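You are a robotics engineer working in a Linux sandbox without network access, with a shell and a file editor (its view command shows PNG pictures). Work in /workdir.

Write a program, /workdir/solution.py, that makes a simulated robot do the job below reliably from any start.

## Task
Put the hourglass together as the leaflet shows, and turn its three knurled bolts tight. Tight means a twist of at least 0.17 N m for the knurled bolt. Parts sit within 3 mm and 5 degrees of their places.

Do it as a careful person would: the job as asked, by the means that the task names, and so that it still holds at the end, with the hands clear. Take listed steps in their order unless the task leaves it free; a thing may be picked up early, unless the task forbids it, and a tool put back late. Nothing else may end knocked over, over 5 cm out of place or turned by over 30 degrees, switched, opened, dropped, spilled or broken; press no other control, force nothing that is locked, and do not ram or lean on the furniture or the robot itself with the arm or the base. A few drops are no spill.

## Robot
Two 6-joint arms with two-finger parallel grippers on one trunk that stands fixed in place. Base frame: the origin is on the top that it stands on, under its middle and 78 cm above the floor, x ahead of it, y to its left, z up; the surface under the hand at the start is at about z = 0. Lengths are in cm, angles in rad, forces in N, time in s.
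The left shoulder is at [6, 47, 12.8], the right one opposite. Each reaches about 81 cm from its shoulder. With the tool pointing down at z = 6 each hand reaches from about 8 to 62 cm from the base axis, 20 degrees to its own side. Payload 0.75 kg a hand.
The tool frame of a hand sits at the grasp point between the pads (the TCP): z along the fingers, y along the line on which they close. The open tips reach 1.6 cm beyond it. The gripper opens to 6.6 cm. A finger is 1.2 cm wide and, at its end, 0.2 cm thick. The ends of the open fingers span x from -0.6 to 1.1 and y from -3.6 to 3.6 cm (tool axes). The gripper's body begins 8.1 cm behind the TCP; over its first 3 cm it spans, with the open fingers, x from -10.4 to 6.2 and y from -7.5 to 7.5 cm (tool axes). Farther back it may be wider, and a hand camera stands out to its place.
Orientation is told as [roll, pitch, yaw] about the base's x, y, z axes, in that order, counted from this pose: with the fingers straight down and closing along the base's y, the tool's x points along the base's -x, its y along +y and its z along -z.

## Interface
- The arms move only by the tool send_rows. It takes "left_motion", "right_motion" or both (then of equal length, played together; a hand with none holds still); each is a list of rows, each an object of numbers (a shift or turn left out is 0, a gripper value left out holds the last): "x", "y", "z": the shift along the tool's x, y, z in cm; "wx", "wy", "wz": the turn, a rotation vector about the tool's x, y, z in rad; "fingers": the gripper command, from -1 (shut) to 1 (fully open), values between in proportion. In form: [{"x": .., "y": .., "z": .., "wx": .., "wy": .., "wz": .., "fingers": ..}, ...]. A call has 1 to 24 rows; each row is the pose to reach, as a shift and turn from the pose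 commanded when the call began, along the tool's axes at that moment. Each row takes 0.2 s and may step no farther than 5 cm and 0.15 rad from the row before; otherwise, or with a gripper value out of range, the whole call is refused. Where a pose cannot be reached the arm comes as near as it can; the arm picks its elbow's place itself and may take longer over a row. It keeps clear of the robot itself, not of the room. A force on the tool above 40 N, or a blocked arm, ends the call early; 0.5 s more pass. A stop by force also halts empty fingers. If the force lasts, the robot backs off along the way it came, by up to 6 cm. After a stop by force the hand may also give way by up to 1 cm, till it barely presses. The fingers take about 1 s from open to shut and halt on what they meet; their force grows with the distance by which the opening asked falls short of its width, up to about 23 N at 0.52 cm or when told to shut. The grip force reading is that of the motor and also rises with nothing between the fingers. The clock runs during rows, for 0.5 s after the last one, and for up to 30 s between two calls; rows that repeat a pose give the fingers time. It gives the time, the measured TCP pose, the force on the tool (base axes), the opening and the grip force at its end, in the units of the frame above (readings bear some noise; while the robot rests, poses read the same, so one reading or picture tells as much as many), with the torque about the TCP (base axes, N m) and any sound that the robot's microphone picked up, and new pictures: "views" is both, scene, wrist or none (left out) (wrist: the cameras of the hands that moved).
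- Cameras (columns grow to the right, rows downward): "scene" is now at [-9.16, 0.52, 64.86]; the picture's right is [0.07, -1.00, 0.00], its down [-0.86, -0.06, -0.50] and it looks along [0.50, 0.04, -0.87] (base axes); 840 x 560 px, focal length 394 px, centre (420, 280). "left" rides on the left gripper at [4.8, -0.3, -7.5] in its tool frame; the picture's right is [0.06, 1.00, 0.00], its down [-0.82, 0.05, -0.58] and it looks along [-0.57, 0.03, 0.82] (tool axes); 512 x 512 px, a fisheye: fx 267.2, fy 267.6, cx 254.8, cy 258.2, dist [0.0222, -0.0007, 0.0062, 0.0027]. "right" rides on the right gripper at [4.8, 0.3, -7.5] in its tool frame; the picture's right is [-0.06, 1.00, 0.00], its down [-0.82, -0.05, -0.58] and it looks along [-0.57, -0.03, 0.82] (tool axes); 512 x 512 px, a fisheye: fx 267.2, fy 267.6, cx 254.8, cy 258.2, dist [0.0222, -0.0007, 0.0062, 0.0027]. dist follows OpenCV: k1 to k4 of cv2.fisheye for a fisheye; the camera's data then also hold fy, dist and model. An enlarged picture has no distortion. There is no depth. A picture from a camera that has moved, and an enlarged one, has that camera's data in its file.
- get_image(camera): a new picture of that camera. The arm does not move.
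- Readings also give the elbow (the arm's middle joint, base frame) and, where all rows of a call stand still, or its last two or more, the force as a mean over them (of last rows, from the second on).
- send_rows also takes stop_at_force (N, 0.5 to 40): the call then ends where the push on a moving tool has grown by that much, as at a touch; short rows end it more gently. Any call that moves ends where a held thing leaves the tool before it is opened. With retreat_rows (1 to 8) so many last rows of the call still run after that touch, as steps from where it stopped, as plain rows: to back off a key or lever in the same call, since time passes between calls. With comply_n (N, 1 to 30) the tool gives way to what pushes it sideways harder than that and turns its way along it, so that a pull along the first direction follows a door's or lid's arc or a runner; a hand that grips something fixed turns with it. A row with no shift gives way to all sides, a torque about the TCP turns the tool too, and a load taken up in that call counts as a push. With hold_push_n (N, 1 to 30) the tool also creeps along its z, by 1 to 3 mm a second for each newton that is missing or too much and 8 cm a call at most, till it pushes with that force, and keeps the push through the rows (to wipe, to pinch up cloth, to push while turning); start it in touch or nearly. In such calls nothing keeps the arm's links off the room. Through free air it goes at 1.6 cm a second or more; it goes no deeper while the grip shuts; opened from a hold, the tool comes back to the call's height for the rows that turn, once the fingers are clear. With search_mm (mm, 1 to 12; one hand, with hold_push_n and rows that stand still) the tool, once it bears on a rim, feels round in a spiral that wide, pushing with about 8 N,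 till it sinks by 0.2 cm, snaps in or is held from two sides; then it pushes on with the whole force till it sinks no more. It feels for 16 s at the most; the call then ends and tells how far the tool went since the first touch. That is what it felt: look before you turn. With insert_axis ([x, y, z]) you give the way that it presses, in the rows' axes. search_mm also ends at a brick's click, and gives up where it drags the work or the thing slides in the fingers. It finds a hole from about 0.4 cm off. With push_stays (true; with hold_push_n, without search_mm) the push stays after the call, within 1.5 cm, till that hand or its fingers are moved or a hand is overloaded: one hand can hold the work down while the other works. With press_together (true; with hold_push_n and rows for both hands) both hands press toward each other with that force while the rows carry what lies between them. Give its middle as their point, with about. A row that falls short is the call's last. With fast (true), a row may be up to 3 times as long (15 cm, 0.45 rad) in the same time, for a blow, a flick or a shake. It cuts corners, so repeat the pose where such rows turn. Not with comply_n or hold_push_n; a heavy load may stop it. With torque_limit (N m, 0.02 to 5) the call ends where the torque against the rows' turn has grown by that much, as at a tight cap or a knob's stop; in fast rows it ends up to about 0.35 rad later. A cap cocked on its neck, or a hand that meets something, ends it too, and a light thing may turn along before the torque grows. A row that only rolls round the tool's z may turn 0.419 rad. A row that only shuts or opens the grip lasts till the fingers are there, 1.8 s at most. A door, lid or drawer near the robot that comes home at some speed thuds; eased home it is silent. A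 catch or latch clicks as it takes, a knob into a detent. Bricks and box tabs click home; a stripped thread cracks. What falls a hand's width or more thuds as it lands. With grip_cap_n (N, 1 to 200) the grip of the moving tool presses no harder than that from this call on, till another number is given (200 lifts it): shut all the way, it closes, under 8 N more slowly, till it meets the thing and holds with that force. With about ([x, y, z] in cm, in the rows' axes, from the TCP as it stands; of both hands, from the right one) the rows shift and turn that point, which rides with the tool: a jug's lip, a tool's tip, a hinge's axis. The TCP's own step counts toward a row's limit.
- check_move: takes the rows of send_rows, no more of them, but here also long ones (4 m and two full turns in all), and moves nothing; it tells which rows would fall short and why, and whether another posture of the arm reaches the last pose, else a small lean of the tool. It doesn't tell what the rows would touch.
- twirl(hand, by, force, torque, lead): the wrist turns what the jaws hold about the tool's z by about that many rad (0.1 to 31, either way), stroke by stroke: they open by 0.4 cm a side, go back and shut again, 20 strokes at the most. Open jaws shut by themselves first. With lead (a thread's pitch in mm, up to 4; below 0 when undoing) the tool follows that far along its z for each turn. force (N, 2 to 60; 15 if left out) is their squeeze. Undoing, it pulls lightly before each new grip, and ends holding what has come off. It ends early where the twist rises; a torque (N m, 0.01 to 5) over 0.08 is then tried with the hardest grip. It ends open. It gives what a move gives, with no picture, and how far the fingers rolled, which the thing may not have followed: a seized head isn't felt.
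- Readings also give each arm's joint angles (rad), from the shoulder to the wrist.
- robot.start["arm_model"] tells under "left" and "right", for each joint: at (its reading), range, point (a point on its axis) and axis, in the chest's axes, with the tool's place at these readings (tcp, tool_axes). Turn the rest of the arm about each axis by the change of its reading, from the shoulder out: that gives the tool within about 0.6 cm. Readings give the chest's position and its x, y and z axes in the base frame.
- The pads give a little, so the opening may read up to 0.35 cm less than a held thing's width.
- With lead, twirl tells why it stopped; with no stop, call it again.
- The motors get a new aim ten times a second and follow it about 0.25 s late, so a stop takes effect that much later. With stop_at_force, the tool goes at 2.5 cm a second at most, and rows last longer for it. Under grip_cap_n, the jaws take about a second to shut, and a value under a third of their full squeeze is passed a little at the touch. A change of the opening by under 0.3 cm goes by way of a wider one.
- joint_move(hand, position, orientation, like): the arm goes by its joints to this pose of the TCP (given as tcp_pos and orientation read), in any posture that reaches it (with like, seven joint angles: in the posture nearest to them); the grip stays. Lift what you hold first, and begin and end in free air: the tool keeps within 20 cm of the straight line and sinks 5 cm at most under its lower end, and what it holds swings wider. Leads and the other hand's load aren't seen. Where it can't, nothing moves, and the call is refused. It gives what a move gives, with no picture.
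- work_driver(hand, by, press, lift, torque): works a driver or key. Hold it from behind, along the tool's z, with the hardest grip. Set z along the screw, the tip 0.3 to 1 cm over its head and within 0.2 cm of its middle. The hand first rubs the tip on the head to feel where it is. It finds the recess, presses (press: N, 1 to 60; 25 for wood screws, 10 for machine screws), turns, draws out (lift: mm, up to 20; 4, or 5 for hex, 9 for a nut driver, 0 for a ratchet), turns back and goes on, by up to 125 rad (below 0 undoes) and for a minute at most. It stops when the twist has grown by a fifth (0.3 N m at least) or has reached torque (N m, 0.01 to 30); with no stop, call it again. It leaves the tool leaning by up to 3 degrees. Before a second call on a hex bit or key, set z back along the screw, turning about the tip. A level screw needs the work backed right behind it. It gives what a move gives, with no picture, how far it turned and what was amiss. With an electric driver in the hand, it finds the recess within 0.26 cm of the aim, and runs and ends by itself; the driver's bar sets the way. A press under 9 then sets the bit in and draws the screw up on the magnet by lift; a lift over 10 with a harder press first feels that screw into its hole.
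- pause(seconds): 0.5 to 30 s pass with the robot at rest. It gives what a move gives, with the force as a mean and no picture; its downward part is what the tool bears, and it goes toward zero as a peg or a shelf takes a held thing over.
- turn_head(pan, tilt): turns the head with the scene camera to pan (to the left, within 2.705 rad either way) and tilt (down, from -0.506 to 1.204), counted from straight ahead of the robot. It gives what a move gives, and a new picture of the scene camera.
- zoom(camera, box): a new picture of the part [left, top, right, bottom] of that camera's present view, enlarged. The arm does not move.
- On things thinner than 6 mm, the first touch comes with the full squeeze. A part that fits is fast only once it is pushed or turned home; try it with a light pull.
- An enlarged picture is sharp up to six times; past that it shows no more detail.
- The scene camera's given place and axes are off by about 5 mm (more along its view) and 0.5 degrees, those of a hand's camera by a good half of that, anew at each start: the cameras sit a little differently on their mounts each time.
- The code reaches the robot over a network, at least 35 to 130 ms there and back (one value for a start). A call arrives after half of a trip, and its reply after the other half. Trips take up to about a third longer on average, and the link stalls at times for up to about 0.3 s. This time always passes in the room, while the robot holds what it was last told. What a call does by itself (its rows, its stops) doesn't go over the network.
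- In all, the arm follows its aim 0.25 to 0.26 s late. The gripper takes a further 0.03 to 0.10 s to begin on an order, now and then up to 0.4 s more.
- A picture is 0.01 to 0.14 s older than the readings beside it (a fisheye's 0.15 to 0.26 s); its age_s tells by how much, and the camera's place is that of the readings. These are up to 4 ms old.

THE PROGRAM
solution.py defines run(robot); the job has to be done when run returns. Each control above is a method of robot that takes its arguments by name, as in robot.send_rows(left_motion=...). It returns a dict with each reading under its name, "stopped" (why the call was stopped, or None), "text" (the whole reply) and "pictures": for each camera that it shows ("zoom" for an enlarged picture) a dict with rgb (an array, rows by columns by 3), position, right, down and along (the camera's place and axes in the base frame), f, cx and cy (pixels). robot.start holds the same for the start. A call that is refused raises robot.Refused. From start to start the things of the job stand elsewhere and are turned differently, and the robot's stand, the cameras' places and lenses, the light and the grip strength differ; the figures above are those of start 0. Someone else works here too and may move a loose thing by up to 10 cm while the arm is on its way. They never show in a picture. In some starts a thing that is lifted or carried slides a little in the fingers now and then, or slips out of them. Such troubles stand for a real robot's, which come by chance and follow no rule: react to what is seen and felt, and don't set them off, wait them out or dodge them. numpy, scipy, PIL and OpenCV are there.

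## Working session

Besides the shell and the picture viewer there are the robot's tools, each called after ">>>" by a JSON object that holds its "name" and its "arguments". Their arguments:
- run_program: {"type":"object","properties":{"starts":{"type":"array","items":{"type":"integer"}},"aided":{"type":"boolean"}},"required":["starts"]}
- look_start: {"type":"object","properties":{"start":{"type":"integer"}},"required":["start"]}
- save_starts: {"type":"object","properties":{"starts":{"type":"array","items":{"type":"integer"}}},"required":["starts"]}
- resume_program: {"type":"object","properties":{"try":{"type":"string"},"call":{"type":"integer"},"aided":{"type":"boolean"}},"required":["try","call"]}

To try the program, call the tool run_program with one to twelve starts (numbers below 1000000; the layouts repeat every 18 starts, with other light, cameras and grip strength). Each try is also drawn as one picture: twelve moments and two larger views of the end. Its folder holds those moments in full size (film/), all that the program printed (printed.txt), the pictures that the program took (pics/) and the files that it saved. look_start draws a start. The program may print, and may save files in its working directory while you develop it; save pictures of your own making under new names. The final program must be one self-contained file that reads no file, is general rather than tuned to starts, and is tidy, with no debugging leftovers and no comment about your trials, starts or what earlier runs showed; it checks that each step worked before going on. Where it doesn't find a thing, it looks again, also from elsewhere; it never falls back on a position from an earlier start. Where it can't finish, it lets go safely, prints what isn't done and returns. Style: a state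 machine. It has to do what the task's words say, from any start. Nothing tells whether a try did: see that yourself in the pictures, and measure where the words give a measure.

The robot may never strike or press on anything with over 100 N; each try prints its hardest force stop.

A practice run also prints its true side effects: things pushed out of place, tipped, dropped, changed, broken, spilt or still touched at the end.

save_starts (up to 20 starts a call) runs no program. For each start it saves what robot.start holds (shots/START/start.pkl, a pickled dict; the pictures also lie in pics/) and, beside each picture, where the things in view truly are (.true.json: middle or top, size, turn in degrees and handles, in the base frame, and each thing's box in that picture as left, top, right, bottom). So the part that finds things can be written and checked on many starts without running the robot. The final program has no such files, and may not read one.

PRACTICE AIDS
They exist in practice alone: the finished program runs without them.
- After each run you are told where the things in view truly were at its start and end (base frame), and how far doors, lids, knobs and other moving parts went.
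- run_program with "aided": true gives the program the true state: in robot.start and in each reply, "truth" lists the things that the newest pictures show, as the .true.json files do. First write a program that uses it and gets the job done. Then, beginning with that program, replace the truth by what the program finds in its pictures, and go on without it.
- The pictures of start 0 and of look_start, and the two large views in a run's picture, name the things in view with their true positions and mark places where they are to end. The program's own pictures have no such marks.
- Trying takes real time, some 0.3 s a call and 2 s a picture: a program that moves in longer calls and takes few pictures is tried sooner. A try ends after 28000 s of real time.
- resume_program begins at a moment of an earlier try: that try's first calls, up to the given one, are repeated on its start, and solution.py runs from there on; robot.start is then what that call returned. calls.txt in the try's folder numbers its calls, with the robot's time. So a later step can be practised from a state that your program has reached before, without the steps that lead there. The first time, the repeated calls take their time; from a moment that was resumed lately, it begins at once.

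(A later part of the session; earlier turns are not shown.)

```bash
cd /workdir; cat src/e_arm.py
```

```text
# ---------------------------------------------------------------------------- the arms

TOOL_DOWN = np.diag([-1.0, 1.0, -1.0])
TOOL_AHEAD = np.array([[0, 0, 1.0], [0, 1, 0], [-1, 0, 0]])
UPPER_ARM, FOREARM, HAND_LENGTH = np.array([6.0, 0, 30.0]), 30.0, 20.0
JOINTS = [0, 1, 3, 4, 5, 6]
PLAY = np.array([1.2, 1.2, 1.5, 2.5, 2.5, 2.5]) * 1e-3


def tool_axes(azimuth, pitch):
    """The fingers point down, raised by pitch toward the azimuth, and close along a level line."""
    return rot_z(azimuth) @ rot_y(-pitch) @ TOOL_DOWN


class Linkage:
    """The kinematics of one arm: as its motors read it, and corrected by the belief."""

    def __init__(self, belief, side, start):
        self.belief, self.side, self.sign = belief, side, 1 if side == "right" else -1
        model = start["arm_model"][side]
        self.shoulder = np.round(np.add(model["point"][1], start["chest position"]), 1)
        self.low, self.high = np.array(model["range"])[JOINTS].T
        self.q = np.array(start[side + "_joint angles"])[JOINTS]
        self.read(start)
        belief.renew(side + " zero", [0.025, 0.01, 0.012, 0.05, 0.04, 0.04])
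        belief.renew(side + " flex", [0.005, 0.005, 0.02, 0.025])
        belief.renew(side + " play", PLAY)

    def read(self, reply):
        R = Rotation.from_euler("xyz", reply[self.side + "_orientation"]).as_matrix() @ TOOL_DOWN
        rough = np.array(reply[self.side + "_joint angles"])[JOINTS]
        q = self.solve(pose(reply[self.side + "_tcp_pos"], R), rough)
        self.q = q if q is not None and np.abs(q - rough).max() < 0.02 else rough
        self.gap = reply[self.side + "_finger_gap"]
        self.squeeze = reply[self.side + "_grasp_force"]
        self.force, self.torque = np.array(reply[self.side + "_ft_force"]), np.array(reply[self.side + "_ft_torque"])

    def links(self, q):
        """Elbow, wrist and tool pose for these joint angles."""
        A = rot_z(self.sign * q[0]) @ rot_y(q[1])
        B = A @ rot_y(q[2] - math.pi / 2)
        C = B @ rot_x(self.sign * q[3]) @ rot_y(q[4]) @ rot_x(self.sign * q[5])
        elbow = self.shoulder + A @ UPPER_ARM
        wrist = elbow + FOREARM * B[:, 0]
        return elbow, wrist, pose(wrist + HAND_LENGTH * C[:, 0], C @ TOOL_AHEAD)

    def forward(self, q):
        return self.links(q)[2]

    def solve(self, T, like=None):
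        """Joint angles for a tool pose, elbow up; the wrist is flipped only if like has it so."""
        w = T[:3, 3] - HAND_LENGTH * T[:3, 2] - self.shoulder
        azimuth, out, upper = math.atan2(w[1], w[0]), math.hypot(w[0], w[1]), norm(UPPER_ARM)
        c = (upper ** 2 + w @ w - FOREARM ** 2) / (2 * upper * norm(w))
        if abs(c) > 1:
            return None
        raised = math.atan2(w[2], out) + math.acos(c)
        slope = math.atan2(w[2] - upper * math.sin(raised), out - upper * math.cos(raised))
        shoulder = math.pi / 2 - raised - math.atan2(UPPER_ARM[0], UPPER_ARM[2])
        M = (rot_z(azimuth) @ rot_y(-slope)).T @ T[:3, :3] @ TOOL_AHEAD.T
        s = -1 if like is not None and like[4] < 0 else 1
        return np.array([self.sign * azimuth, shoulder, math.pi / 2 - shoulder - slope,
                         self.sign * math.atan2(s * M[1, 0], -s * M[2, 0]),
                         s * math.acos(np.clip(M[0, 0], -1, 1)),
                         self.sign * math.atan2(s * M[0, 1], s * M[0, 2])])

    def error(self, q, x=None):
        """How far the joints truly stand from these readings: zero offsets, sag and play."""
        elbow, wrist, T = self.links(q)
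        load = T[:3, 3] - 11 * T[:3, 2]
        across, along = rot_z(self.sign * q[0])[:, 1], (wrist - elbow) / FOREARM
        bend = rot_vec(along * self.sign * q[3]) @ across
        arms = [(across, load - self.shoulder), (across, load - elbow),
                (self.sign * along, load - wrist), (bend, load - wrist)]
        levers = np.array([a[1] * r[0] - a[0] * r[1] for a, r in arms]) / FOREARM
        error = self.belief.get(self.side + " zero", x) + self.belief.get(self.side + " play", x)
        error[1:5] += levers * self.belief.get(self.side + " flex", x)
        return error

    def at(self, x=None, q=None):
        """The tool's true pose, now or at the readings q."""
        q = self.q if q is None else q
        return self.forward(q + self.error(q, x))

    def blocks(self):
        return [self.side + name for name in (" zero", " flex", " play")]

    def joints_for(self, T):
        """The readings at which the tool truly stands at T, or None if that is beyond the arm."""
        q = self.solve(T)
        return None if q is None else q - self.error(q - self.error(q))

    def leeway(self, q):
        """The least angle that any joint has left before a stop or a stretched-out posture."""
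        if q is None:
            return -1.0
        return min((q - self.low).min(), (self.high - q).min(), q[4] - 0.15, q[2] - 0.3)


# The hand's shape in the tool's frame. A finger's sections give z, its x from and to, and its inner
# and outer y, counted from half the gap. Balls give x, y, z and radius.
TIP = np.array([0.37, 0, 1.5])
FINGER = np.array([(1.5, -0.15, 0.9, -0.1, 0.15), (0.4, -0.7, 1.1, 0, 0.5), (-0.9, -1.2, 1.4, 0.12, 1.1),
                   (-2.3, -1.7, 1.7, 0.27, 1.8), (-3.8, -2.25, 2.05, 0.42, 2.45), (-5.3, -2.8, 3.0, 0.58, 2.7),
                   (-7.2, -2.2, 2.4, 0.7, 2.7)])
FINGER_BALLS = np.array([(x, (inner + outer) / 2, z, r) for z, left, right, inner, outer in FINGER
                         for r in [(outer - inner) / 2] for x in np.linspace(left + r, right - r, 3)])
BODY_BALLS = np.array([(0, y, -9.2, 2.3) for y in (-5.6, -2.8, 0, 2.8, 5.6)] + [
    (5.1, 0, -8.4, 1.3), (0, 0, -12, 3.7), (-4.8, 0, -12, 2.4), (-8.4, 0, -11.8, 3.6), (0, 0, -17, 4), (0, 0, -21, 4.2)])


def finger_corners(gap, side, first, last, margin):
    return np.array([(x, side * (gap / 2 + y), z + margin) for z, left, right, inner, outer in FINGER[first:last]
                     for x in (left - margin, right + margin) for y in (inner - margin, outer + margin)])


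class Arm(Linkage):
    """An arm that is moved by rows, with the sag and the friction of its joints allowed for."""

    def __init__(self, link, belief, side, start):
        super().__init__(belief, side, start)
        self.link, self.load, self.camera, self.calibrated = link, None, None, False
        self.aim, self.trim, self.lead, self.adrift = self.q, np.zeros(6), np.zeros(6), True
        self.home = self.solve(pose((28, -36 * self.sign, 27), tool_axes(0.46 * self.sign, 0.2)))

    def update(self, reply):
        before = self.q
        self.read(reply)
        moved = np.abs(self.q - before).max()
        if moved > 3e-4:
            self.belief.renew(self.side + " play", PLAY, 0.9 * math.exp(-moved / 0.3))

    def balls(self, q=None, gap=None):
        """Balls that enclose the fingers, the hand and the forearm."""
        q = self.q if q is None else q
        elbow, wrist, T = self.links(q + self.error(q))
        finger = FINGER_BALLS + (0, (self.gap if gap is None else gap) / 2, 0, 0)
        hand = np.vstack([finger, finger * (1, -1, 1, 1), BODY_BALLS])
        forearm = np.c_[np.linspace(wrist, elbow, 7)[1:], np.full(6, 4.2)]
        return np.vstack([np.c_[apply(T, hand[:, :3]), hand[:, 3]], forearm])

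    def holds(self):
        return self.load is not None and abs(self.gap - self.load.kind.grip.width) < 0.7

    def aim_for(self, q):
        """The command that leaves the joints at q: ahead of them by their sag and their lead on friction."""
        reach = norm((self.links(q)[1] - self.shoulder)[:2]) / FOREARM
        sag = np.array([0, 4.4 - 18.4 * reach, -7.4, 1.5, -1.8, 0])
        drag = np.array([2.4, 5.2 + 9.5 * reach, 5.9, 1.4, 2.9, 1.9])
        return q + self.trim + 1e-3 * (sag + drag * self.lead)

    def jump(self, q):
        """Goes by the robot's own joint move, after which the commanded pose is known."""
        self.trim, self.lead = np.zeros((2, 6))
        aim = self.aim_for(q)
        T = self.forward(aim)
        angles = Rotation.from_matrix(T[:3, :3] @ TOOL_DOWN.T).as_euler("xyz")
        reply = self.link.call("joint_move", hand=self.side, position=T[:3, 3].tolist(),
                               orientation=angles.tolist(), like=np.insert(q, 2, 0).tolist())
        self.aim, self.adrift = aim, False
        self.check(reply)

    def check(self, reply):
        """A stop sets the commanded poses of both arms to the measured ones."""
        if reply["stopped"] or "out of reach" in reply["text"]:
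            for arm in self.link.arms if reply["stopped"] else [self]:
                arm.aim, arm.adrift = arm.q, True
            raise Trouble(f"the {self.side} arm stopped short: {reply['stopped'] or 'out of reach'}")
        if self.load is not None and not self.holds():
            raise Trouble(f"the {self.load.kind.name} has left the fingers")

    def send(self, aims, gap=None):
        """Commands these joint angles, one a row, and the fingers' gap."""
        steps = [self.aim]
        for aim in aims:
            step = untwist(inverse(self.forward(steps[-1])) @ self.forward(aim))
            count = max(1, math.ceil(max(norm(step[:3]) / 4.5, norm(step[3:]) / 0.135)))
            steps += list(np.linspace(steps[-1], aim, count + 1)[1:])
        fingers = {} if gap is None else {"fingers": float(np.clip(gap / 3.3 - 1, -1, 1))}
        for first in range(1, len(steps), 24):
            back, batch = inverse(self.forward(self.aim)), steps[first:first + 24]
            rows = [dict(zip(("x", "y", "z", "wx", "wy", "wz"), untwist(back @ self.forward(aim)).tolist()), **fingers)
                    for aim in batch]
            reply = self.link.call("send_rows", **{self.side + "_motion": rows})
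            self.aim = batch[-1]
            self.check(reply)

    def follow(self, path, gap=None, free=True):
        """Moves through these joint readings. In free air, what is missing at the end trims the next move.

        The shoulder's command ends well within its band of friction, so that the arm does not creep.
        """
        anchor, aims = self.q, []
        for q in path:
            moving = np.abs(q - anchor) > 7e-4
            self.lead, anchor = np.where(moving, np.sign(q - anchor), self.lead), np.where(moving, q, anchor)
            aims.append(self.aim_for(q))
        self.lead[1] *= 0.5
        self.send([(self.aim + aims[0]) / 2] + aims + [aims[-1]] * 2 + [self.aim_for(path[-1])], gap)
        if free:
            self.trim = self.trim + 0.4 * np.clip(path[-1] - self.q, -0.015, 0.015)
            if norm(apply(self.at(), TIP) - apply(self.at(q=path[-1]), TIP)) > 1.3 + self.adrift:
                self.adrift = True
                raise Trouble(f"the {self.side} arm did not get where it was sent")

    def swing(self, goal, gap=None):
        """Turns all joints evenly to the readings goal, high above the table."""
        if self.adrift:
            self.jump(self.q)
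        self.follow(list(np.linspace(self.q, goal, 2 + int(norm(goal - self.q) / 0.11))[1:]), gap, free=False)

    def inch(self, T, point):
        """A small step that takes a point of the tool, and its heading, toward T by shoulder and wrist alone.

        The robot ignores steps under a millimetre, so the shoulder's command swings within its friction.
        """
        now, used = self.at(), np.eye(6)[[1, 3, 4, 5]]

        def change(A):
            return np.r_[apply(A, point) - apply(now, point), 5 * vec_of(A[:3, :3] @ now[:3, :3].T)[2]]

        slopes = np.array([change(self.at(q=self.q + 1e-4 * joint)) * 1e4 for joint in used])
        step = np.linalg.solve(slopes @ slopes.T + np.eye(4), slopes @ (change(T) * (0.75, 0.75, 1, 0.75))) @ used
        way = np.sign(step) * (np.abs(step) > (0, 1.5e-3, 0, 6e-4, 6e-4, 1.5e-3))
        self.trim = self.trim + self.aim - self.aim_for(self.q)
        backlash = np.array([0, 0.7, 0, 0.7, 0.3, 0.7])
        self.lead = np.where((way != 0) & (way * self.lead < backlash), backlash * way, self.lead)
        aim = self.aim_for(self.q + np.abs(way) * np.clip(step, -0.03, 0.03))
        swung = aim - used[0] * math.copysign(0.006, self.lead[1])
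        self.send([(self.aim + swung) / 2, swung, aim, aim])

    def line(self, goal, vias=(), point=TIP, pace=2.5):
        """Readings that take a point of the tool straight to the readings goal; None if out of reach."""
        start, end = self.at(), self.at(q=goal)
        corners = np.array([apply(start, point), *vias, apply(end, point)])
        marks = np.r_[0, np.cumsum(np.linalg.norm(np.diff(corners, axis=0), axis=1) + 1e-6)]
        count = math.ceil(1.25 * max(marks[-1] / pace, norm(goal - self.q) * 20 / pace))
        speeds = np.minimum(np.minimum(np.arange(1, count + 1), np.arange(count, 0, -1)), 3)
        path, least = [], min(0.02, self.leeway(self.q) - 0.01, self.leeway(goal))
        for t in np.cumsum(speeds)[:-1] / speeds.sum():
            R = self.at(q=self.q + t * (goal - self.q))[:3, :3]
            q = self.joints_for(pose([np.interp(t * marks[-1], marks, c) for c in corners.T] - R @ point, R))
            if self.leeway(q) < least or np.abs(q - (path[-1] if path else self.q)).max() > 0.5:
                return None
            path.append(q)
        return path + [goal]

    def glide(self, T, point=TIP, pace=1.2, free=True):
        """Takes the tool to the true pose T, and this point of it in a straight line."""
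        goal = self.joints_for(T)
        path = self.line(goal, point=point, pace=pace) if self.leeway(goal) > 0.01 else None
        if path is None:
            raise Trouble(f"the {self.side} arm cannot reach")
        self.follow(path, free=free)

    def settle(self, T, point=TIP, within=0.1, pace=1.2):
        """Takes the tool to T and corrects until a point of it stands there; its height may be off by more."""
        for _ in range(6):
            off = norm((apply(self.at(), point) - apply(T, point)) * (1, 1, 0.5))
            if off > 0.45 or norm(vec_of(inverse(T) @ self.at())) > 0.03:
                self.glide(T, point, pace)
            elif off > within:
                self.inch(T, point)

    def bear_down(self):
        """Lets the arm's weight lean on its joints' friction, so that a screw can draw the hand down freely."""
        self.trim, self.lead = np.zeros(6), np.array([0, 0.6, 0.6, 0, 0, 0])
        self.send([self.aim_for(self.q)] * 2)

    def open(self, gap):
        for _ in range(4):
            self.send([self.aim] * 3, gap)
            if self.gap > gap - 0.25:
                return
        raise Trouble(f"the {self.side} fingers do not open")

    def shut(self, kind):
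        for _ in range(3):
            self.send([self.aim] * 3, 0.0)
            if self.gap < kind.grip.width + 0.05:
                break
        if abs(self.gap - kind.grip.width) > 0.5:
            raise Trouble(f"the fingers did not close on the {kind.name}")

    def roll(self, angle, lead=0.0):
        """Turns the tool about its own axis, clockwise as seen from behind, and advances it by lead per rad."""
        count = 1 + int(abs(angle) / 0.41)
        rows = [{"wz": float(a), "z": float(a * lead)} for a in angle * np.minimum(np.arange(1, count + 3) / count, 1)]
        reply = self.link.call("send_rows", **{self.side + "_motion": rows})
        self.aim = self.solve(self.forward(self.aim) @ pose(UP * angle * lead, rot_z(angle)))
        self.lead[5] = np.sign(self.sign * angle)
        self.check(reply)

    def wring(self, angle, point):
        """Turns the tool a little about a line through this point, along its own axis."""
        aim = self.solve(self.forward(self.aim) @ pose(point, rot_z(angle)) @ pose(-point))
        self.send([aim] * 2)
```

```bash
cd /workdir; cat src/h_job.py
```

```text
# ---------------------------------------------------------------------------- the job

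# One step of the leaflet: the kind of part, the step whose part guides it (None: the base), its place
# on that part, how deep it goes in, and how far off centre it may be when it does.
Step = namedtuple("Step", "name kind on place depth slack")
STEPS = ([Step("lower ring", RING, None, UP * 1.8, 0.7, 0.08), Step("sand glass", GLASS, None, UP * 2.4, 1.1, 0.08),
          Step("upper ring", RING, 1, UP * 10.1, 1.1, 0.08)]
         + [Step(f"pillar {k + 1}", PILLAR, None, seat + UP * 1.8, 0.7, 0.08) for k, seat in enumerate(SEATS)]
         + [Step("top plate", PLATE, None, UP * 14.2, 0.7, 0.08)]
         + [Step(f"bolt {k + 1}", BOLT, 3 + k, UP * 0, 13.1, 0.08) for k in range(3)])
HOVER = 2.0

# Where the hand cameras look from (turn, elevation, distance, roll), and for each new search the
# head's pan and how far from the base the hands look.
VIEWS = ((0, 0.95, 41, 0), (0.7, 0.8, 42, 0), (0, 1.15, 33, 0.9), (0, 1.15, 33, -0.9), (-0.7, 0.8, 42, 0),
         (0, 0.65, 46, 0))
SEARCHES = ((0.0, (0, 0, 0)), (0.35, (-4, 14, 0)), (-0.35, (8, -10, 0)), (0.0, (14, 10, 0)))

# The bolts: how far they screw down, how far the hand follows for each rad, how far they surely turn freely,
# the wrist's roll either way, and the twists that tell a seated head, that are enough, and that are ample
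# (N m, beyond the wrist's friction).
THREAD, LEAD, FREE_TURN, SWING = 0.5, 0.018, 33.0, 2.4
SEATED, ENOUGH, AMPLE = 0.085, 0.18, 0.26
MOST_SETBACKS, MOST_PECKS, MOST_STROKES = 7, 20, 24


class Job:
    """The state machine. Each state is a method that does its work and names the next state."""

    def __init__(self, robot):
        self.world, self.state = World(robot), "begin"
        self.fitted, self.turned, self.tight = [None] * len(STEPS), [0.0] * len(STEPS), {}
        self.shots, self.twists, self.drags, self.strokes = [], [], [], 0
        self.index = self.setbacks = self.searches = self.pecks = 0
        self.arm = self.part = self.grasp = self.pitch = None

    def run(self):
        while self.state:
            try:
                self.state = getattr(self, self.state)()
            except (Trouble, np.linalg.LinAlgError) as trouble:
                print(f"setback at the {self.step.name}: {trouble}")
                self.setbacks += 1
                self.state = ("recover" if self.setbacks < MOST_SETBACKS else
                              "give_up" if self.setbacks < MOST_SETBACKS + 3 else "report")

    # ------------------------------------------------------------------------ the step at hand

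    @property
    def step(self):
        return STEPS[self.index]

    def support(self):
        return self.world.base if self.step.on is None else self.fitted[self.step.on]

    def goal(self):
        return self.support().at() @ pose(self.step.place)

    def rises(self):
        return 0, self.step.depth / 2, self.step.depth + HOVER

    def miss(self):
        """The part's offset from its place, in the axes of that place."""
        return inverse(self.goal()) @ self.part.at()

    def in_place(self):
        miss, kind = self.miss(), self.part.kind
        askew = 0 if kind.turned else abs(wrap(heading(miss), THIRD))
        return (norm(apply(miss, kind.middle)[:2]) < 0.6 and max(lean(miss), askew) < 0.1
                and -0.3 - THREAD * (kind is BOLT) < miss[2, 3] < 0.3)

    def upright(self):
        """The part's turn about its axis, with the lean taken out and its holes over the pillars."""
        R = self.miss()[:3, :3]
        R = turn_onto(R[:, 2], UP) @ R
        return R if self.part.kind.turned else rot_z(-wrap(heading(R), THIRD)) @ R

    def tool_for(self, height):
        """The tool pose that holds the part upright, so high over its place."""
        return self.goal() @ pose(UP * height, self.upright()) @ inverse(self.part.at()) @ self.arm.at()

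    def foot(self):
        """The held part's lower end, in the tool's frame."""
        return (inverse(self.arm.at()) @ self.part.at())[:3, 3]

    def height(self):
        """How high the part stands over the mouth of its place."""
        return self.miss()[2, 3] - self.step.depth

    def off_centre(self):
        """How far the part is from the middle of its place, as a share of the step's slack."""
        miss = self.miss()
        askew = 0 if self.part.kind.turned else wrap(heading(miss), THIRD) * SEAT_RADIUS / 2
        return math.hypot(norm(miss[:2, 3]), askew) / self.step.slack

    def frame(self):
        """The pillars and the plate, as far as they are in place."""
        return [p for p in self.fitted if p is not None and p.kind in (PILLAR, PLATE)]

    def watch(self, close=False, push=0.0):
        """Both hands look at the part and at what stands round its place; close up, at a bolt's tip alone.

        push is how far the hand may have moved the top of the work. Tells whether both were seen.
        """
        world, part = self.world, self.part
        if self.arm.load is part:
            world.belief.loosen(part.name, [0.02, 0.02, 0.02, 0.004, 0.004, 0.003])
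        high = part.kind in (PLATE, BOLT)
        marks = [world.base] + (self.frame() if high else [self.support()] * (self.step.on is not None))
        world.belief.loosen(world.base.name, np.multiply(SLIDING, push))
        world.sway(marks[1:] if part.kind is BOLT else [], 0.02 + push)
        for mark in marks[1:]:
            lean_by = 0.002 + push / 12 * (part.kind is not BOLT)
            world.belief.loosen(mark.name, [0, 0, 0, lean_by, lean_by, 0] if mark.kind is not PLATE else np.zeros(6))
        balls = np.vstack([p.balls() for p in marks + [part]])
        mouth = apply(self.goal(), UP * self.step.depth)
        balls = balls[balls[:, 2] > mouth[2] - 6] if high else balls[balls[:, 2] < mouth[2] + 5]
        if close and part.kind is BOLT:
            marks, balls = [marks[-1], self.support()], np.array([[*mouth, 2]])
        seen = np.array([world.look(arm.camera, marks + [part], balls) for arm in (self.arm, world.other(self.arm))], bool)
        return seen[:, -1].any() and seen[:, :-1].any()

    def watch_surely(self, **options):
        if not (self.watch(**options) or self.watch(push=0.3)):
            raise Trouble(f"the {self.part.kind.name} or its place is not to be seen")

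    def glance(self):
        """Checks in the scene camera that the loose parts still stand where they stood."""
        shot = self.world.shoot(self.world.scene)
        for part in self.world.parts:
            if part.known and part.parent is None and part.showing > 0.6:
                if self.world.showing(shot, part, 1.0) < 0.15:
                    raise Trouble(f"a {part.kind.name} has been moved")

    # ------------------------------------------------------------------------ finding the parts

    def begin(self):
        for arm in self.world.arms:
            arm.jump(arm.home)
        return "find_base"

    def find_base(self):
        world, base = self.world, self.world.base
        world.turn_head(SEARCHES[self.searches % len(SEARCHES)][0], 1.05)
        self.shots = [world.shoot(world.scene)]
        if not (base.known and world.study(world.shoot(world.scene, base.balls()), base)):
            self.searches += not world.find_base(self.shots[0])
            if not base.known:
                raise Trouble("the base is not to be seen")
        world.map_clutter(self.shots[0].view)
        return "tour"

    def tour(self):
        """Each free hand looks from several sides; the base tells how its arm and camera truly stand."""
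        world, shots = self.world, []
        centre = world.base.middle() + SEARCHES[self.searches % len(SEARCHES)][1]
        for arm in (arm for arm in world.arms if arm.load is None):
            seen = []
            for view in VIEWS:
                q = facing(arm, centre, *view)
                if arm.leeway(q) > 0.06 and Room(world, arm).gap(q) > 4:
                    arm.swing(q, 6.6)
                    shot = world.shoot(arm.camera)
                    seen += [shot] * (world.study(shot, world.base) is not False)
            arm.swing(arm.home)
            arm.calibrated |= len(seen) > 1
            if not arm.calibrated:
                raise Trouble(f"the {arm.side} camera does not find the base")
            shots.append(seen)
        self.shots += [shot for pair in itertools.zip_longest(*shots) for shot in pair if shot]
        return "survey"

    def survey(self):
        """Checks the parts that are known against the new pictures and searches for the others."""
        world = self.world
        for part in world.parts[1:]:
            if part.known and part.parent not in world.arms:
                rule = possible if part in self.fitted else proven if part.fallen else likely
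                part.known = world.confirm(part, self.shots, rule)
        self.fitted = [part if part is not None and part.known else None for part in self.fitted]
        for kind, parts in itertools.groupby(world.parts[1:], lambda p: p.kind):
            world.locate([part for part in parts if not part.known], self.shots)
        for part in world.parts:
            part.showing = world.showing(self.shots[0], part, 0.0) if part.known else 0.0
        world.map_clutter(self.shots[0].view)
        self.shots = []
        return "choose"

    # ------------------------------------------------------------------------ fitting a part

    def choose(self):
        world = self.world
        if None not in self.fitted:
            return "choose_bolt"
        if self.arm is not None and self.arm.load is not None:
            return "carry" if self.setbacks < 4 else "set_down"
        self.index = self.fitted.index(None)
        loose = [p for p in world.parts if p.kind is self.step.kind and p.known and p not in self.fitted]
        for self.part in loose:
            if self.in_place():
                return "accept"
        if not loose:
            self.searches += 1
            raise Trouble(f"no {self.step.kind.name} is to be seen")
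        self.glance()
        self.part, self.arm, self.grasp = plan_grasp(world, loose, self.goal(), self.rises(), self.setbacks)
        return "approach"

    def approach(self):
        world, arm, part = self.world, self.arm, self.part
        hover = hover_over(part, self.grasp)
        go_home(world, world.other(arm))
        travel(world, arm, arm.joints_for(shifted(part.at() @ self.grasp, UP * hover)), part.kind.grip.opening)
        for rise, within in ((hover - 1.8, 0.25), (0, 0.2), (0, 0.12)):
            if not world.look(arm.camera, [part])[0]:
                raise Trouble(f"the {part.kind.name} is not where it was")
            arm.settle(shifted(part.at() @ self.grasp, UP * rise), within=within)
        return "grip"

    def grip(self):
        world, arm, part, grip = self.world, self.arm, self.part, self.part.kind.grip
        arm.shut(part.kind)
        part.put(part.at(), [0.12, 0.12, 0.1, 0.03, 0.03, 0.01 if part.kind.turned else 0.04], LOOSE, arm, grip.point)
        arm.load = part
        arm.glide(shifted(arm.at(), UP * (grip.rise + 0.3)), self.foot(), pace=0.8)
        draw_out(world, arm, -0.3)
        return "carry"

    def carry(self):
        world, arm, part = self.world, self.arm, self.part
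        if not world.look(arm.camera, [part])[0]:
            world.belief.loosen(part.name, [0.5, 0.5, 0.8, 0.2, 0.2, 0.1])
            if not world.look(arm.camera, [part])[0]:
                raise Trouble(f"the {part.kind.name} is not to be seen in the hand")
        self.glance()
        cost, T = best_spin(Room(world, arm), part.kind, self.goal(), inverse(part.at()) @ arm.at(), self.rises(),
                            -0.3, self.setbacks)
        if cost == math.inf:
            raise Trouble(f"no way to hold the {part.kind.name} at its place")
        travel(world, arm, arm.joints_for(shifted(T, UP * self.rises()[-1])))
        post_watcher(world, arm, self.goal()[:3, 3] + np.outer(self.step.depth + np.array([0.2, 1.5]), UP))
        self.watch_surely()
        return "align"

    def align(self):
        """Stands the part upright, a little above its place."""
        for _ in range(3):
            self.arm.settle(self.tool_for(self.step.depth + 1.1), self.foot(), 0.2, pace=0.7)
            self.watch_surely()
            if lean(self.miss()) < 0.045 and self.off_centre() < 5:
                break
        self.pecks = 0
        return "centre"

    def centre(self):
        """Inches down to just above the mouth, until the part is seen to be over its middle."""
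        seen = False
        for _ in range(14):
            if not (self.off_centre() < 1 and 0 < self.height() < 0.35):
                self.arm.inch(self.tool_for(self.step.depth + max(self.height() - 0.4, 0.2)), self.foot())
                seen = False
            elif seen:
                break
            else:
                self.watch_surely(close=True)
                seen = True
        return "enter"

    def enter(self):
        """Lowers the part by small steps, so that it barely presses if it meets the rim."""
        stalls = 0
        for _ in range(8):
            before = self.height()
            if before > 0.05 and self.off_centre() > 2:
                self.arm.inch(self.tool_for(self.step.depth + before), self.foot())
                continue
            self.arm.inch(self.tool_for(self.step.depth + before - 0.25), self.foot())
            stalls += 0.1 > self.height() > before - 0.05
            if self.height() < -0.35 or stalls == 2:
                break
        self.watch_surely(close=True, push=0.05)
        return "peck" if self.height() > -0.27 else "feed" if self.part.kind is BOLT else "insert"

    def peck(self):
        """Lifts the part off the rim for another try."""
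        self.pecks += 1
        if self.pecks > MOST_PECKS:
            raise Trouble(f"the {self.part.kind.name} does not go in")
        if self.height() < -0.8 or lean(self.miss()) > 0.05:
            self.arm.glide(self.tool_for(self.step.depth + 0.9), self.foot(), pace=0.6, free=False)
        for _ in range(5):
            if self.height() < 0.1:
                self.arm.inch(shifted(self.arm.at(), 0.3 * UP), self.foot())
        self.watch_surely(close=True, push=0.05)
        return "centre"

    def lower(self, height, within):
        """Takes the part down to this height over its seat, and tells whether it got there."""
        arm, T = self.arm, self.tool_for(height)
        if arm.leeway(arm.joints_for(T)) < 0.015:
            return False
        arm.glide(T, self.foot(), pace=0.5, free=height > 1)
        for _ in range(3):
            if self.miss()[2, 3] > height + within:
                arm.inch(shifted(arm.at(), -0.2 * UP), self.foot())
        return self.miss()[2, 3] < height + 0.6

    def insert(self):
        self.lower(0, 0.05)
        self.watch(push=0.05)
        return "release" if self.miss()[2, 3] < 0.28 else "peck"

    def feed(self):
        """Lets a bolt down its pillar by stages, to a little above its seat."""
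        for stages in ((11.6, 8.8, 6.0, 3.2), (0.6,)):
            sunk = all(self.lower(height, 0.4) for height in stages)
            self.watch(push=0.2)
            if not sunk:
                break
        return "release" if self.miss()[2, 3] < 3.5 else "peck"

    def release(self):
        world, arm, part = self.world, self.arm, self.part
        T, arm.load = part.at(), None
        arm.open(part.kind.grip.width + 1.2)
        part.put(self.goal() @ pose(R=self.upright()), [0.06, 0.06, 0.15, 0.02, 0.02, 0.01], LOOSE, self.support())
        withdraw(world, arm, hover_over(part, inverse(T) @ arm.at()))
        self.watch_surely(push=0.2 if part.kind is BOLT else 0.05)
        if not self.in_place():
            raise Trouble(f"the {part.kind.name} does not sit in its place")
        return "accept"

    def accept(self):
        """From now on the part is held by its place."""
        kind = self.part.kind
        tilt = 0.004 if kind is PILLAR else 0.002
        freedom = (0.15, 0.15, 0, 0, 0, 0.03) if kind is PLATE else (0, 0, 0.2 * (kind is BOLT), 0.015, 0.015, 0)
        self.part.put(self.goal() @ pose(R=self.upright()), [0.03, 0.03, 0.04, tilt, tilt, 0.01], freedom, self.support())
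        self.fitted[self.index], self.setbacks, self.searches = self.part, 0, 0
        return "choose"

    # ------------------------------------------------------------------------ tightening the bolts

    def choose_bolt(self):
        loose = [i for i, step in enumerate(STEPS) if step.kind is BOLT and i not in self.tight]
        if not loose:
            return "inspect"
        self.index, self.part, self.strokes = loose[0], self.fitted[loose[0]], 0
        self.arm, self.pitch = plan_turning(self.world, self.head())
        return "reach_head"

    def reach_head(self):
        world, arm = self.world, self.arm
        go_home(world, world.other(arm))
        travel(world, arm, arm.joints_for(over_head(arm, self.head(), *HEAD_HOVER)), BOLT.grip.opening)
        for rise, pitch in (HEAD_HOVER, (0, self.pitch)):
            self.watch_head()
            arm.settle(over_head(arm, self.head(), rise, pitch), UP, 0.25)
        self.twists, self.drags = [], []
        return "spin"

    def head(self):
        """The point of the bolt's axis at which the tool turns it, with the fingertips just clear of the plate."""
        return apply(self.part.at(), UP * (HEAD_GRIP - self.miss()[2, 3]))

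    def watch_head(self):
        """Finds the bolt's head and the work under it, which may have slid on the table."""
        world, frame = self.world, self.frame()
        world.sway(frame, 0.05)
        for slid in (0.25, 1.5, 4):
            world.belief.loosen(world.base.name, np.multiply(SLIDING, slid))
            if any(world.look(self.arm.camera, [frame[-1], world.base, self.part, *frame[:-1]])[:3:2]):
                return
        raise Trouble("the bolt's head is not to be seen")

    def centre_on_head(self, point):
        """Brings this point of the tool onto the bolt's axis."""
        arm = self.arm
        for _ in range(3):
            self.watch_head()
            T = pose(self.head(), arm.at()[:3, :3]) @ pose(-point)
            if (np.abs((inverse(T) @ arm.at())[:3, 3]) < (0.12, 0.15, 0.22)).all():
                return
            arm.settle(T, UP, 0.1)

    def roll_back(self, roll):
        """Turns the open fingers back to this roll, after raising them if they have sunk close to the plate."""
        arm = self.arm
        for _ in range(3):
            if arm.at()[2, 3] < self.head()[2] - 0.25:
                arm.inch(shifted(arm.at(), 0.25 * UP), UP)
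        arm.roll(-roll - arm.sign * arm.aim[5])

    def take_head(self, roll, point):
        """Rolls the wrist back and grips the head anew. Gives the twist that the wrist's friction takes."""
        arm, self.strokes = self.arm, self.strokes + 1
        if self.strokes > MOST_STROKES:
            raise Trouble("the bolt does not get tight")
        self.roll_back(roll)
        self.drags.append(abs(arm.torque[2]))
        self.centre_on_head(point)
        arm.shut(BOLT)
        arm.bear_down()
        return np.median(self.drags)

    def leave_head(self, turned_along):
        """Opens the fingers. The bolt has sunk, and the base may have turned with it by about this angle."""
        self.arm.open(BOLT.grip.width + 1.2)
        base, belief = self.world.base, self.world.belief
        seat = apply(inverse(base.at()), self.part.middle())
        belief.loosen(self.part.name, [0, 0, 0.07, 0, 0, 0])
        belief.stir({base.name: turned_along * np.r_[np.cross(seat, UP), UP]})

    def spin(self):
        """One long stroke while the bolt runs free; it goes by smaller steps toward the seat."""
        arm, friction = self.arm, self.take_head(SWING, np.array([0.12, 0, 0]))
        left, twists = 2 * SWING, [0.0, 0.0]
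        while left > 0.01 and min(twists[-2:]) < SEATED and twists[-1] < 1.6 * SEATED:
            angle = min(left, SWING if self.turned[self.index] + SWING < FREE_TURN else 0.3)
            arm.roll(angle, LEAD)
            twists.append(arm.torque[2] - friction)
            left, self.turned[self.index] = left - angle, self.turned[self.index] + angle
        seated = twists[-1] > SEATED
        self.leave_head(0.08 * seated)
        self.twists = []
        return "tighten" if seated else "spin"

    def tighten(self):
        """One short stroke by small steps, with the head in the middle of the pads, until they slip on it."""
        point = TIP * (0.85, 0, 0)
        arm, friction, twists = self.arm, self.take_head(0.5, point), []
        while len(twists) < 6 and max(twists, default=0) < AMPLE:
            arm.wring(0.125, point)
            twists.append(arm.torque[2] - friction)
        self.leave_head(0.12)
        self.twists.append(max(twists))
        return "spin" if max(twists) < SEATED else "judge"

    def judge(self):
        """A bolt is tight when it has held against two strokes with enough twist and its head is down."""
        arm, twists = self.arm, self.twists
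        self.watch_head()
        held = len(twists) > 1 and min(twists[-2:]) > 0.75 * ENOUGH and max(twists[-3:]) > ENOUGH
        if not (held or twists[-1] > AMPLE) or self.miss()[2, 3] > -THREAD / 2:
            return "tighten"
        self.tight[self.index], self.setbacks = max(twists[-3:]), 0
        self.roll_back(0.0)
        withdraw(self.world, arm, 4)
        return "choose_bolt"

    # ------------------------------------------------------------------------ setbacks and the end

    def recover(self):
        """Takes stock of the hands and clears the view, to look everything over anew."""
        for arm in self.world.arms:
            if not arm.holds():
                if arm.load is not None:
                    self.lose(arm)
                if arm.gap < 6:
                    arm.open(self.part.kind.grip.opening)
        for arm in sorted(self.world.arms, key=lambda arm: arm is not self.arm):
            go_home(self.world, arm)
        return "find_base"

    def lose(self, arm):
        """A part has left the fingers. If it was over its place, it is looked for there first."""
        part, arm.load = arm.load, None
        near = norm(self.miss()[:2, 3]) < 2.5
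        part.put(self.goal() @ pose(R=self.upright()), [0.3, 0.3, 0.3, 0.08, 0.08, 0.05], LOOSE, pivot=part.kind.middle)
        part.known, part.fallen = near, True

    def set_down(self):
        """Lays the held part on a free spot of the table."""
        world, arm, part = self.world, self.arm, self.part
        T = plan_rest(world, arm)
        travel(world, arm, arm.joints_for(shifted(T, 3 * UP)))
        arm.glide(T, pace=0.6, free=False)
        part.put(part.at(), LOOSE, LOOSE, pivot=part.kind.middle)
        arm.load, part.fallen, part.showing = None, True, 0.0
        arm.open(part.kind.grip.opening)
        return "recover" if self.setbacks < MOST_SETBACKS else "give_up"

    def give_up(self):
        for arm in self.world.arms:
            if arm.holds():
                return "set_down"
            arm.load = None
            arm.open(float(np.clip(arm.gap, 4.8, 6.6)))
            go_home(self.world, arm)
        return "report"

    def inspect(self):
        """With the hands clear, a last look at the whole work."""
        world = self.world
        for arm in sorted(world.arms, key=lambda arm: arm is not self.arm):
            go_home(world, arm)
        world.belief.loosen(world.base.name, np.multiply(SLIDING, 0.3))
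        shots = [world.shoot(world.scene, np.vstack([part.balls() for part in world.parts]))]
        for arm in world.arms:
            post_watcher(world, world.other(arm), world.base.middle() + np.outer([7, 12], UP))
            shots.append(world.shoot(arm.camera))
            go_home(world, arm)
        for shot in shots:
            world.study(shot, world.base)
        for self.index, self.part in enumerate(self.fitted):
            if not (world.confirm(self.part, shots, possible) and self.in_place()):
                print(f"the last look does not show the {self.step.name} in its place")
        return "report"

    def report(self):
        undone = [f"the {step.name} is not in place" for step, part in zip(STEPS, self.fitted) if part is None]
        undone += [f"{step.name} is not tight" for i, step in enumerate(STEPS) if step.kind is BOLT and i not in self.tight]
        twists = ", ".join(f"{twist:.2f}" for twist in self.tight.values())
        print("not done: " + "; ".join(undone) if undone else f"done; the bolts took {twists} N m")
        return None


def run(robot):
    Job(robot).run()
```

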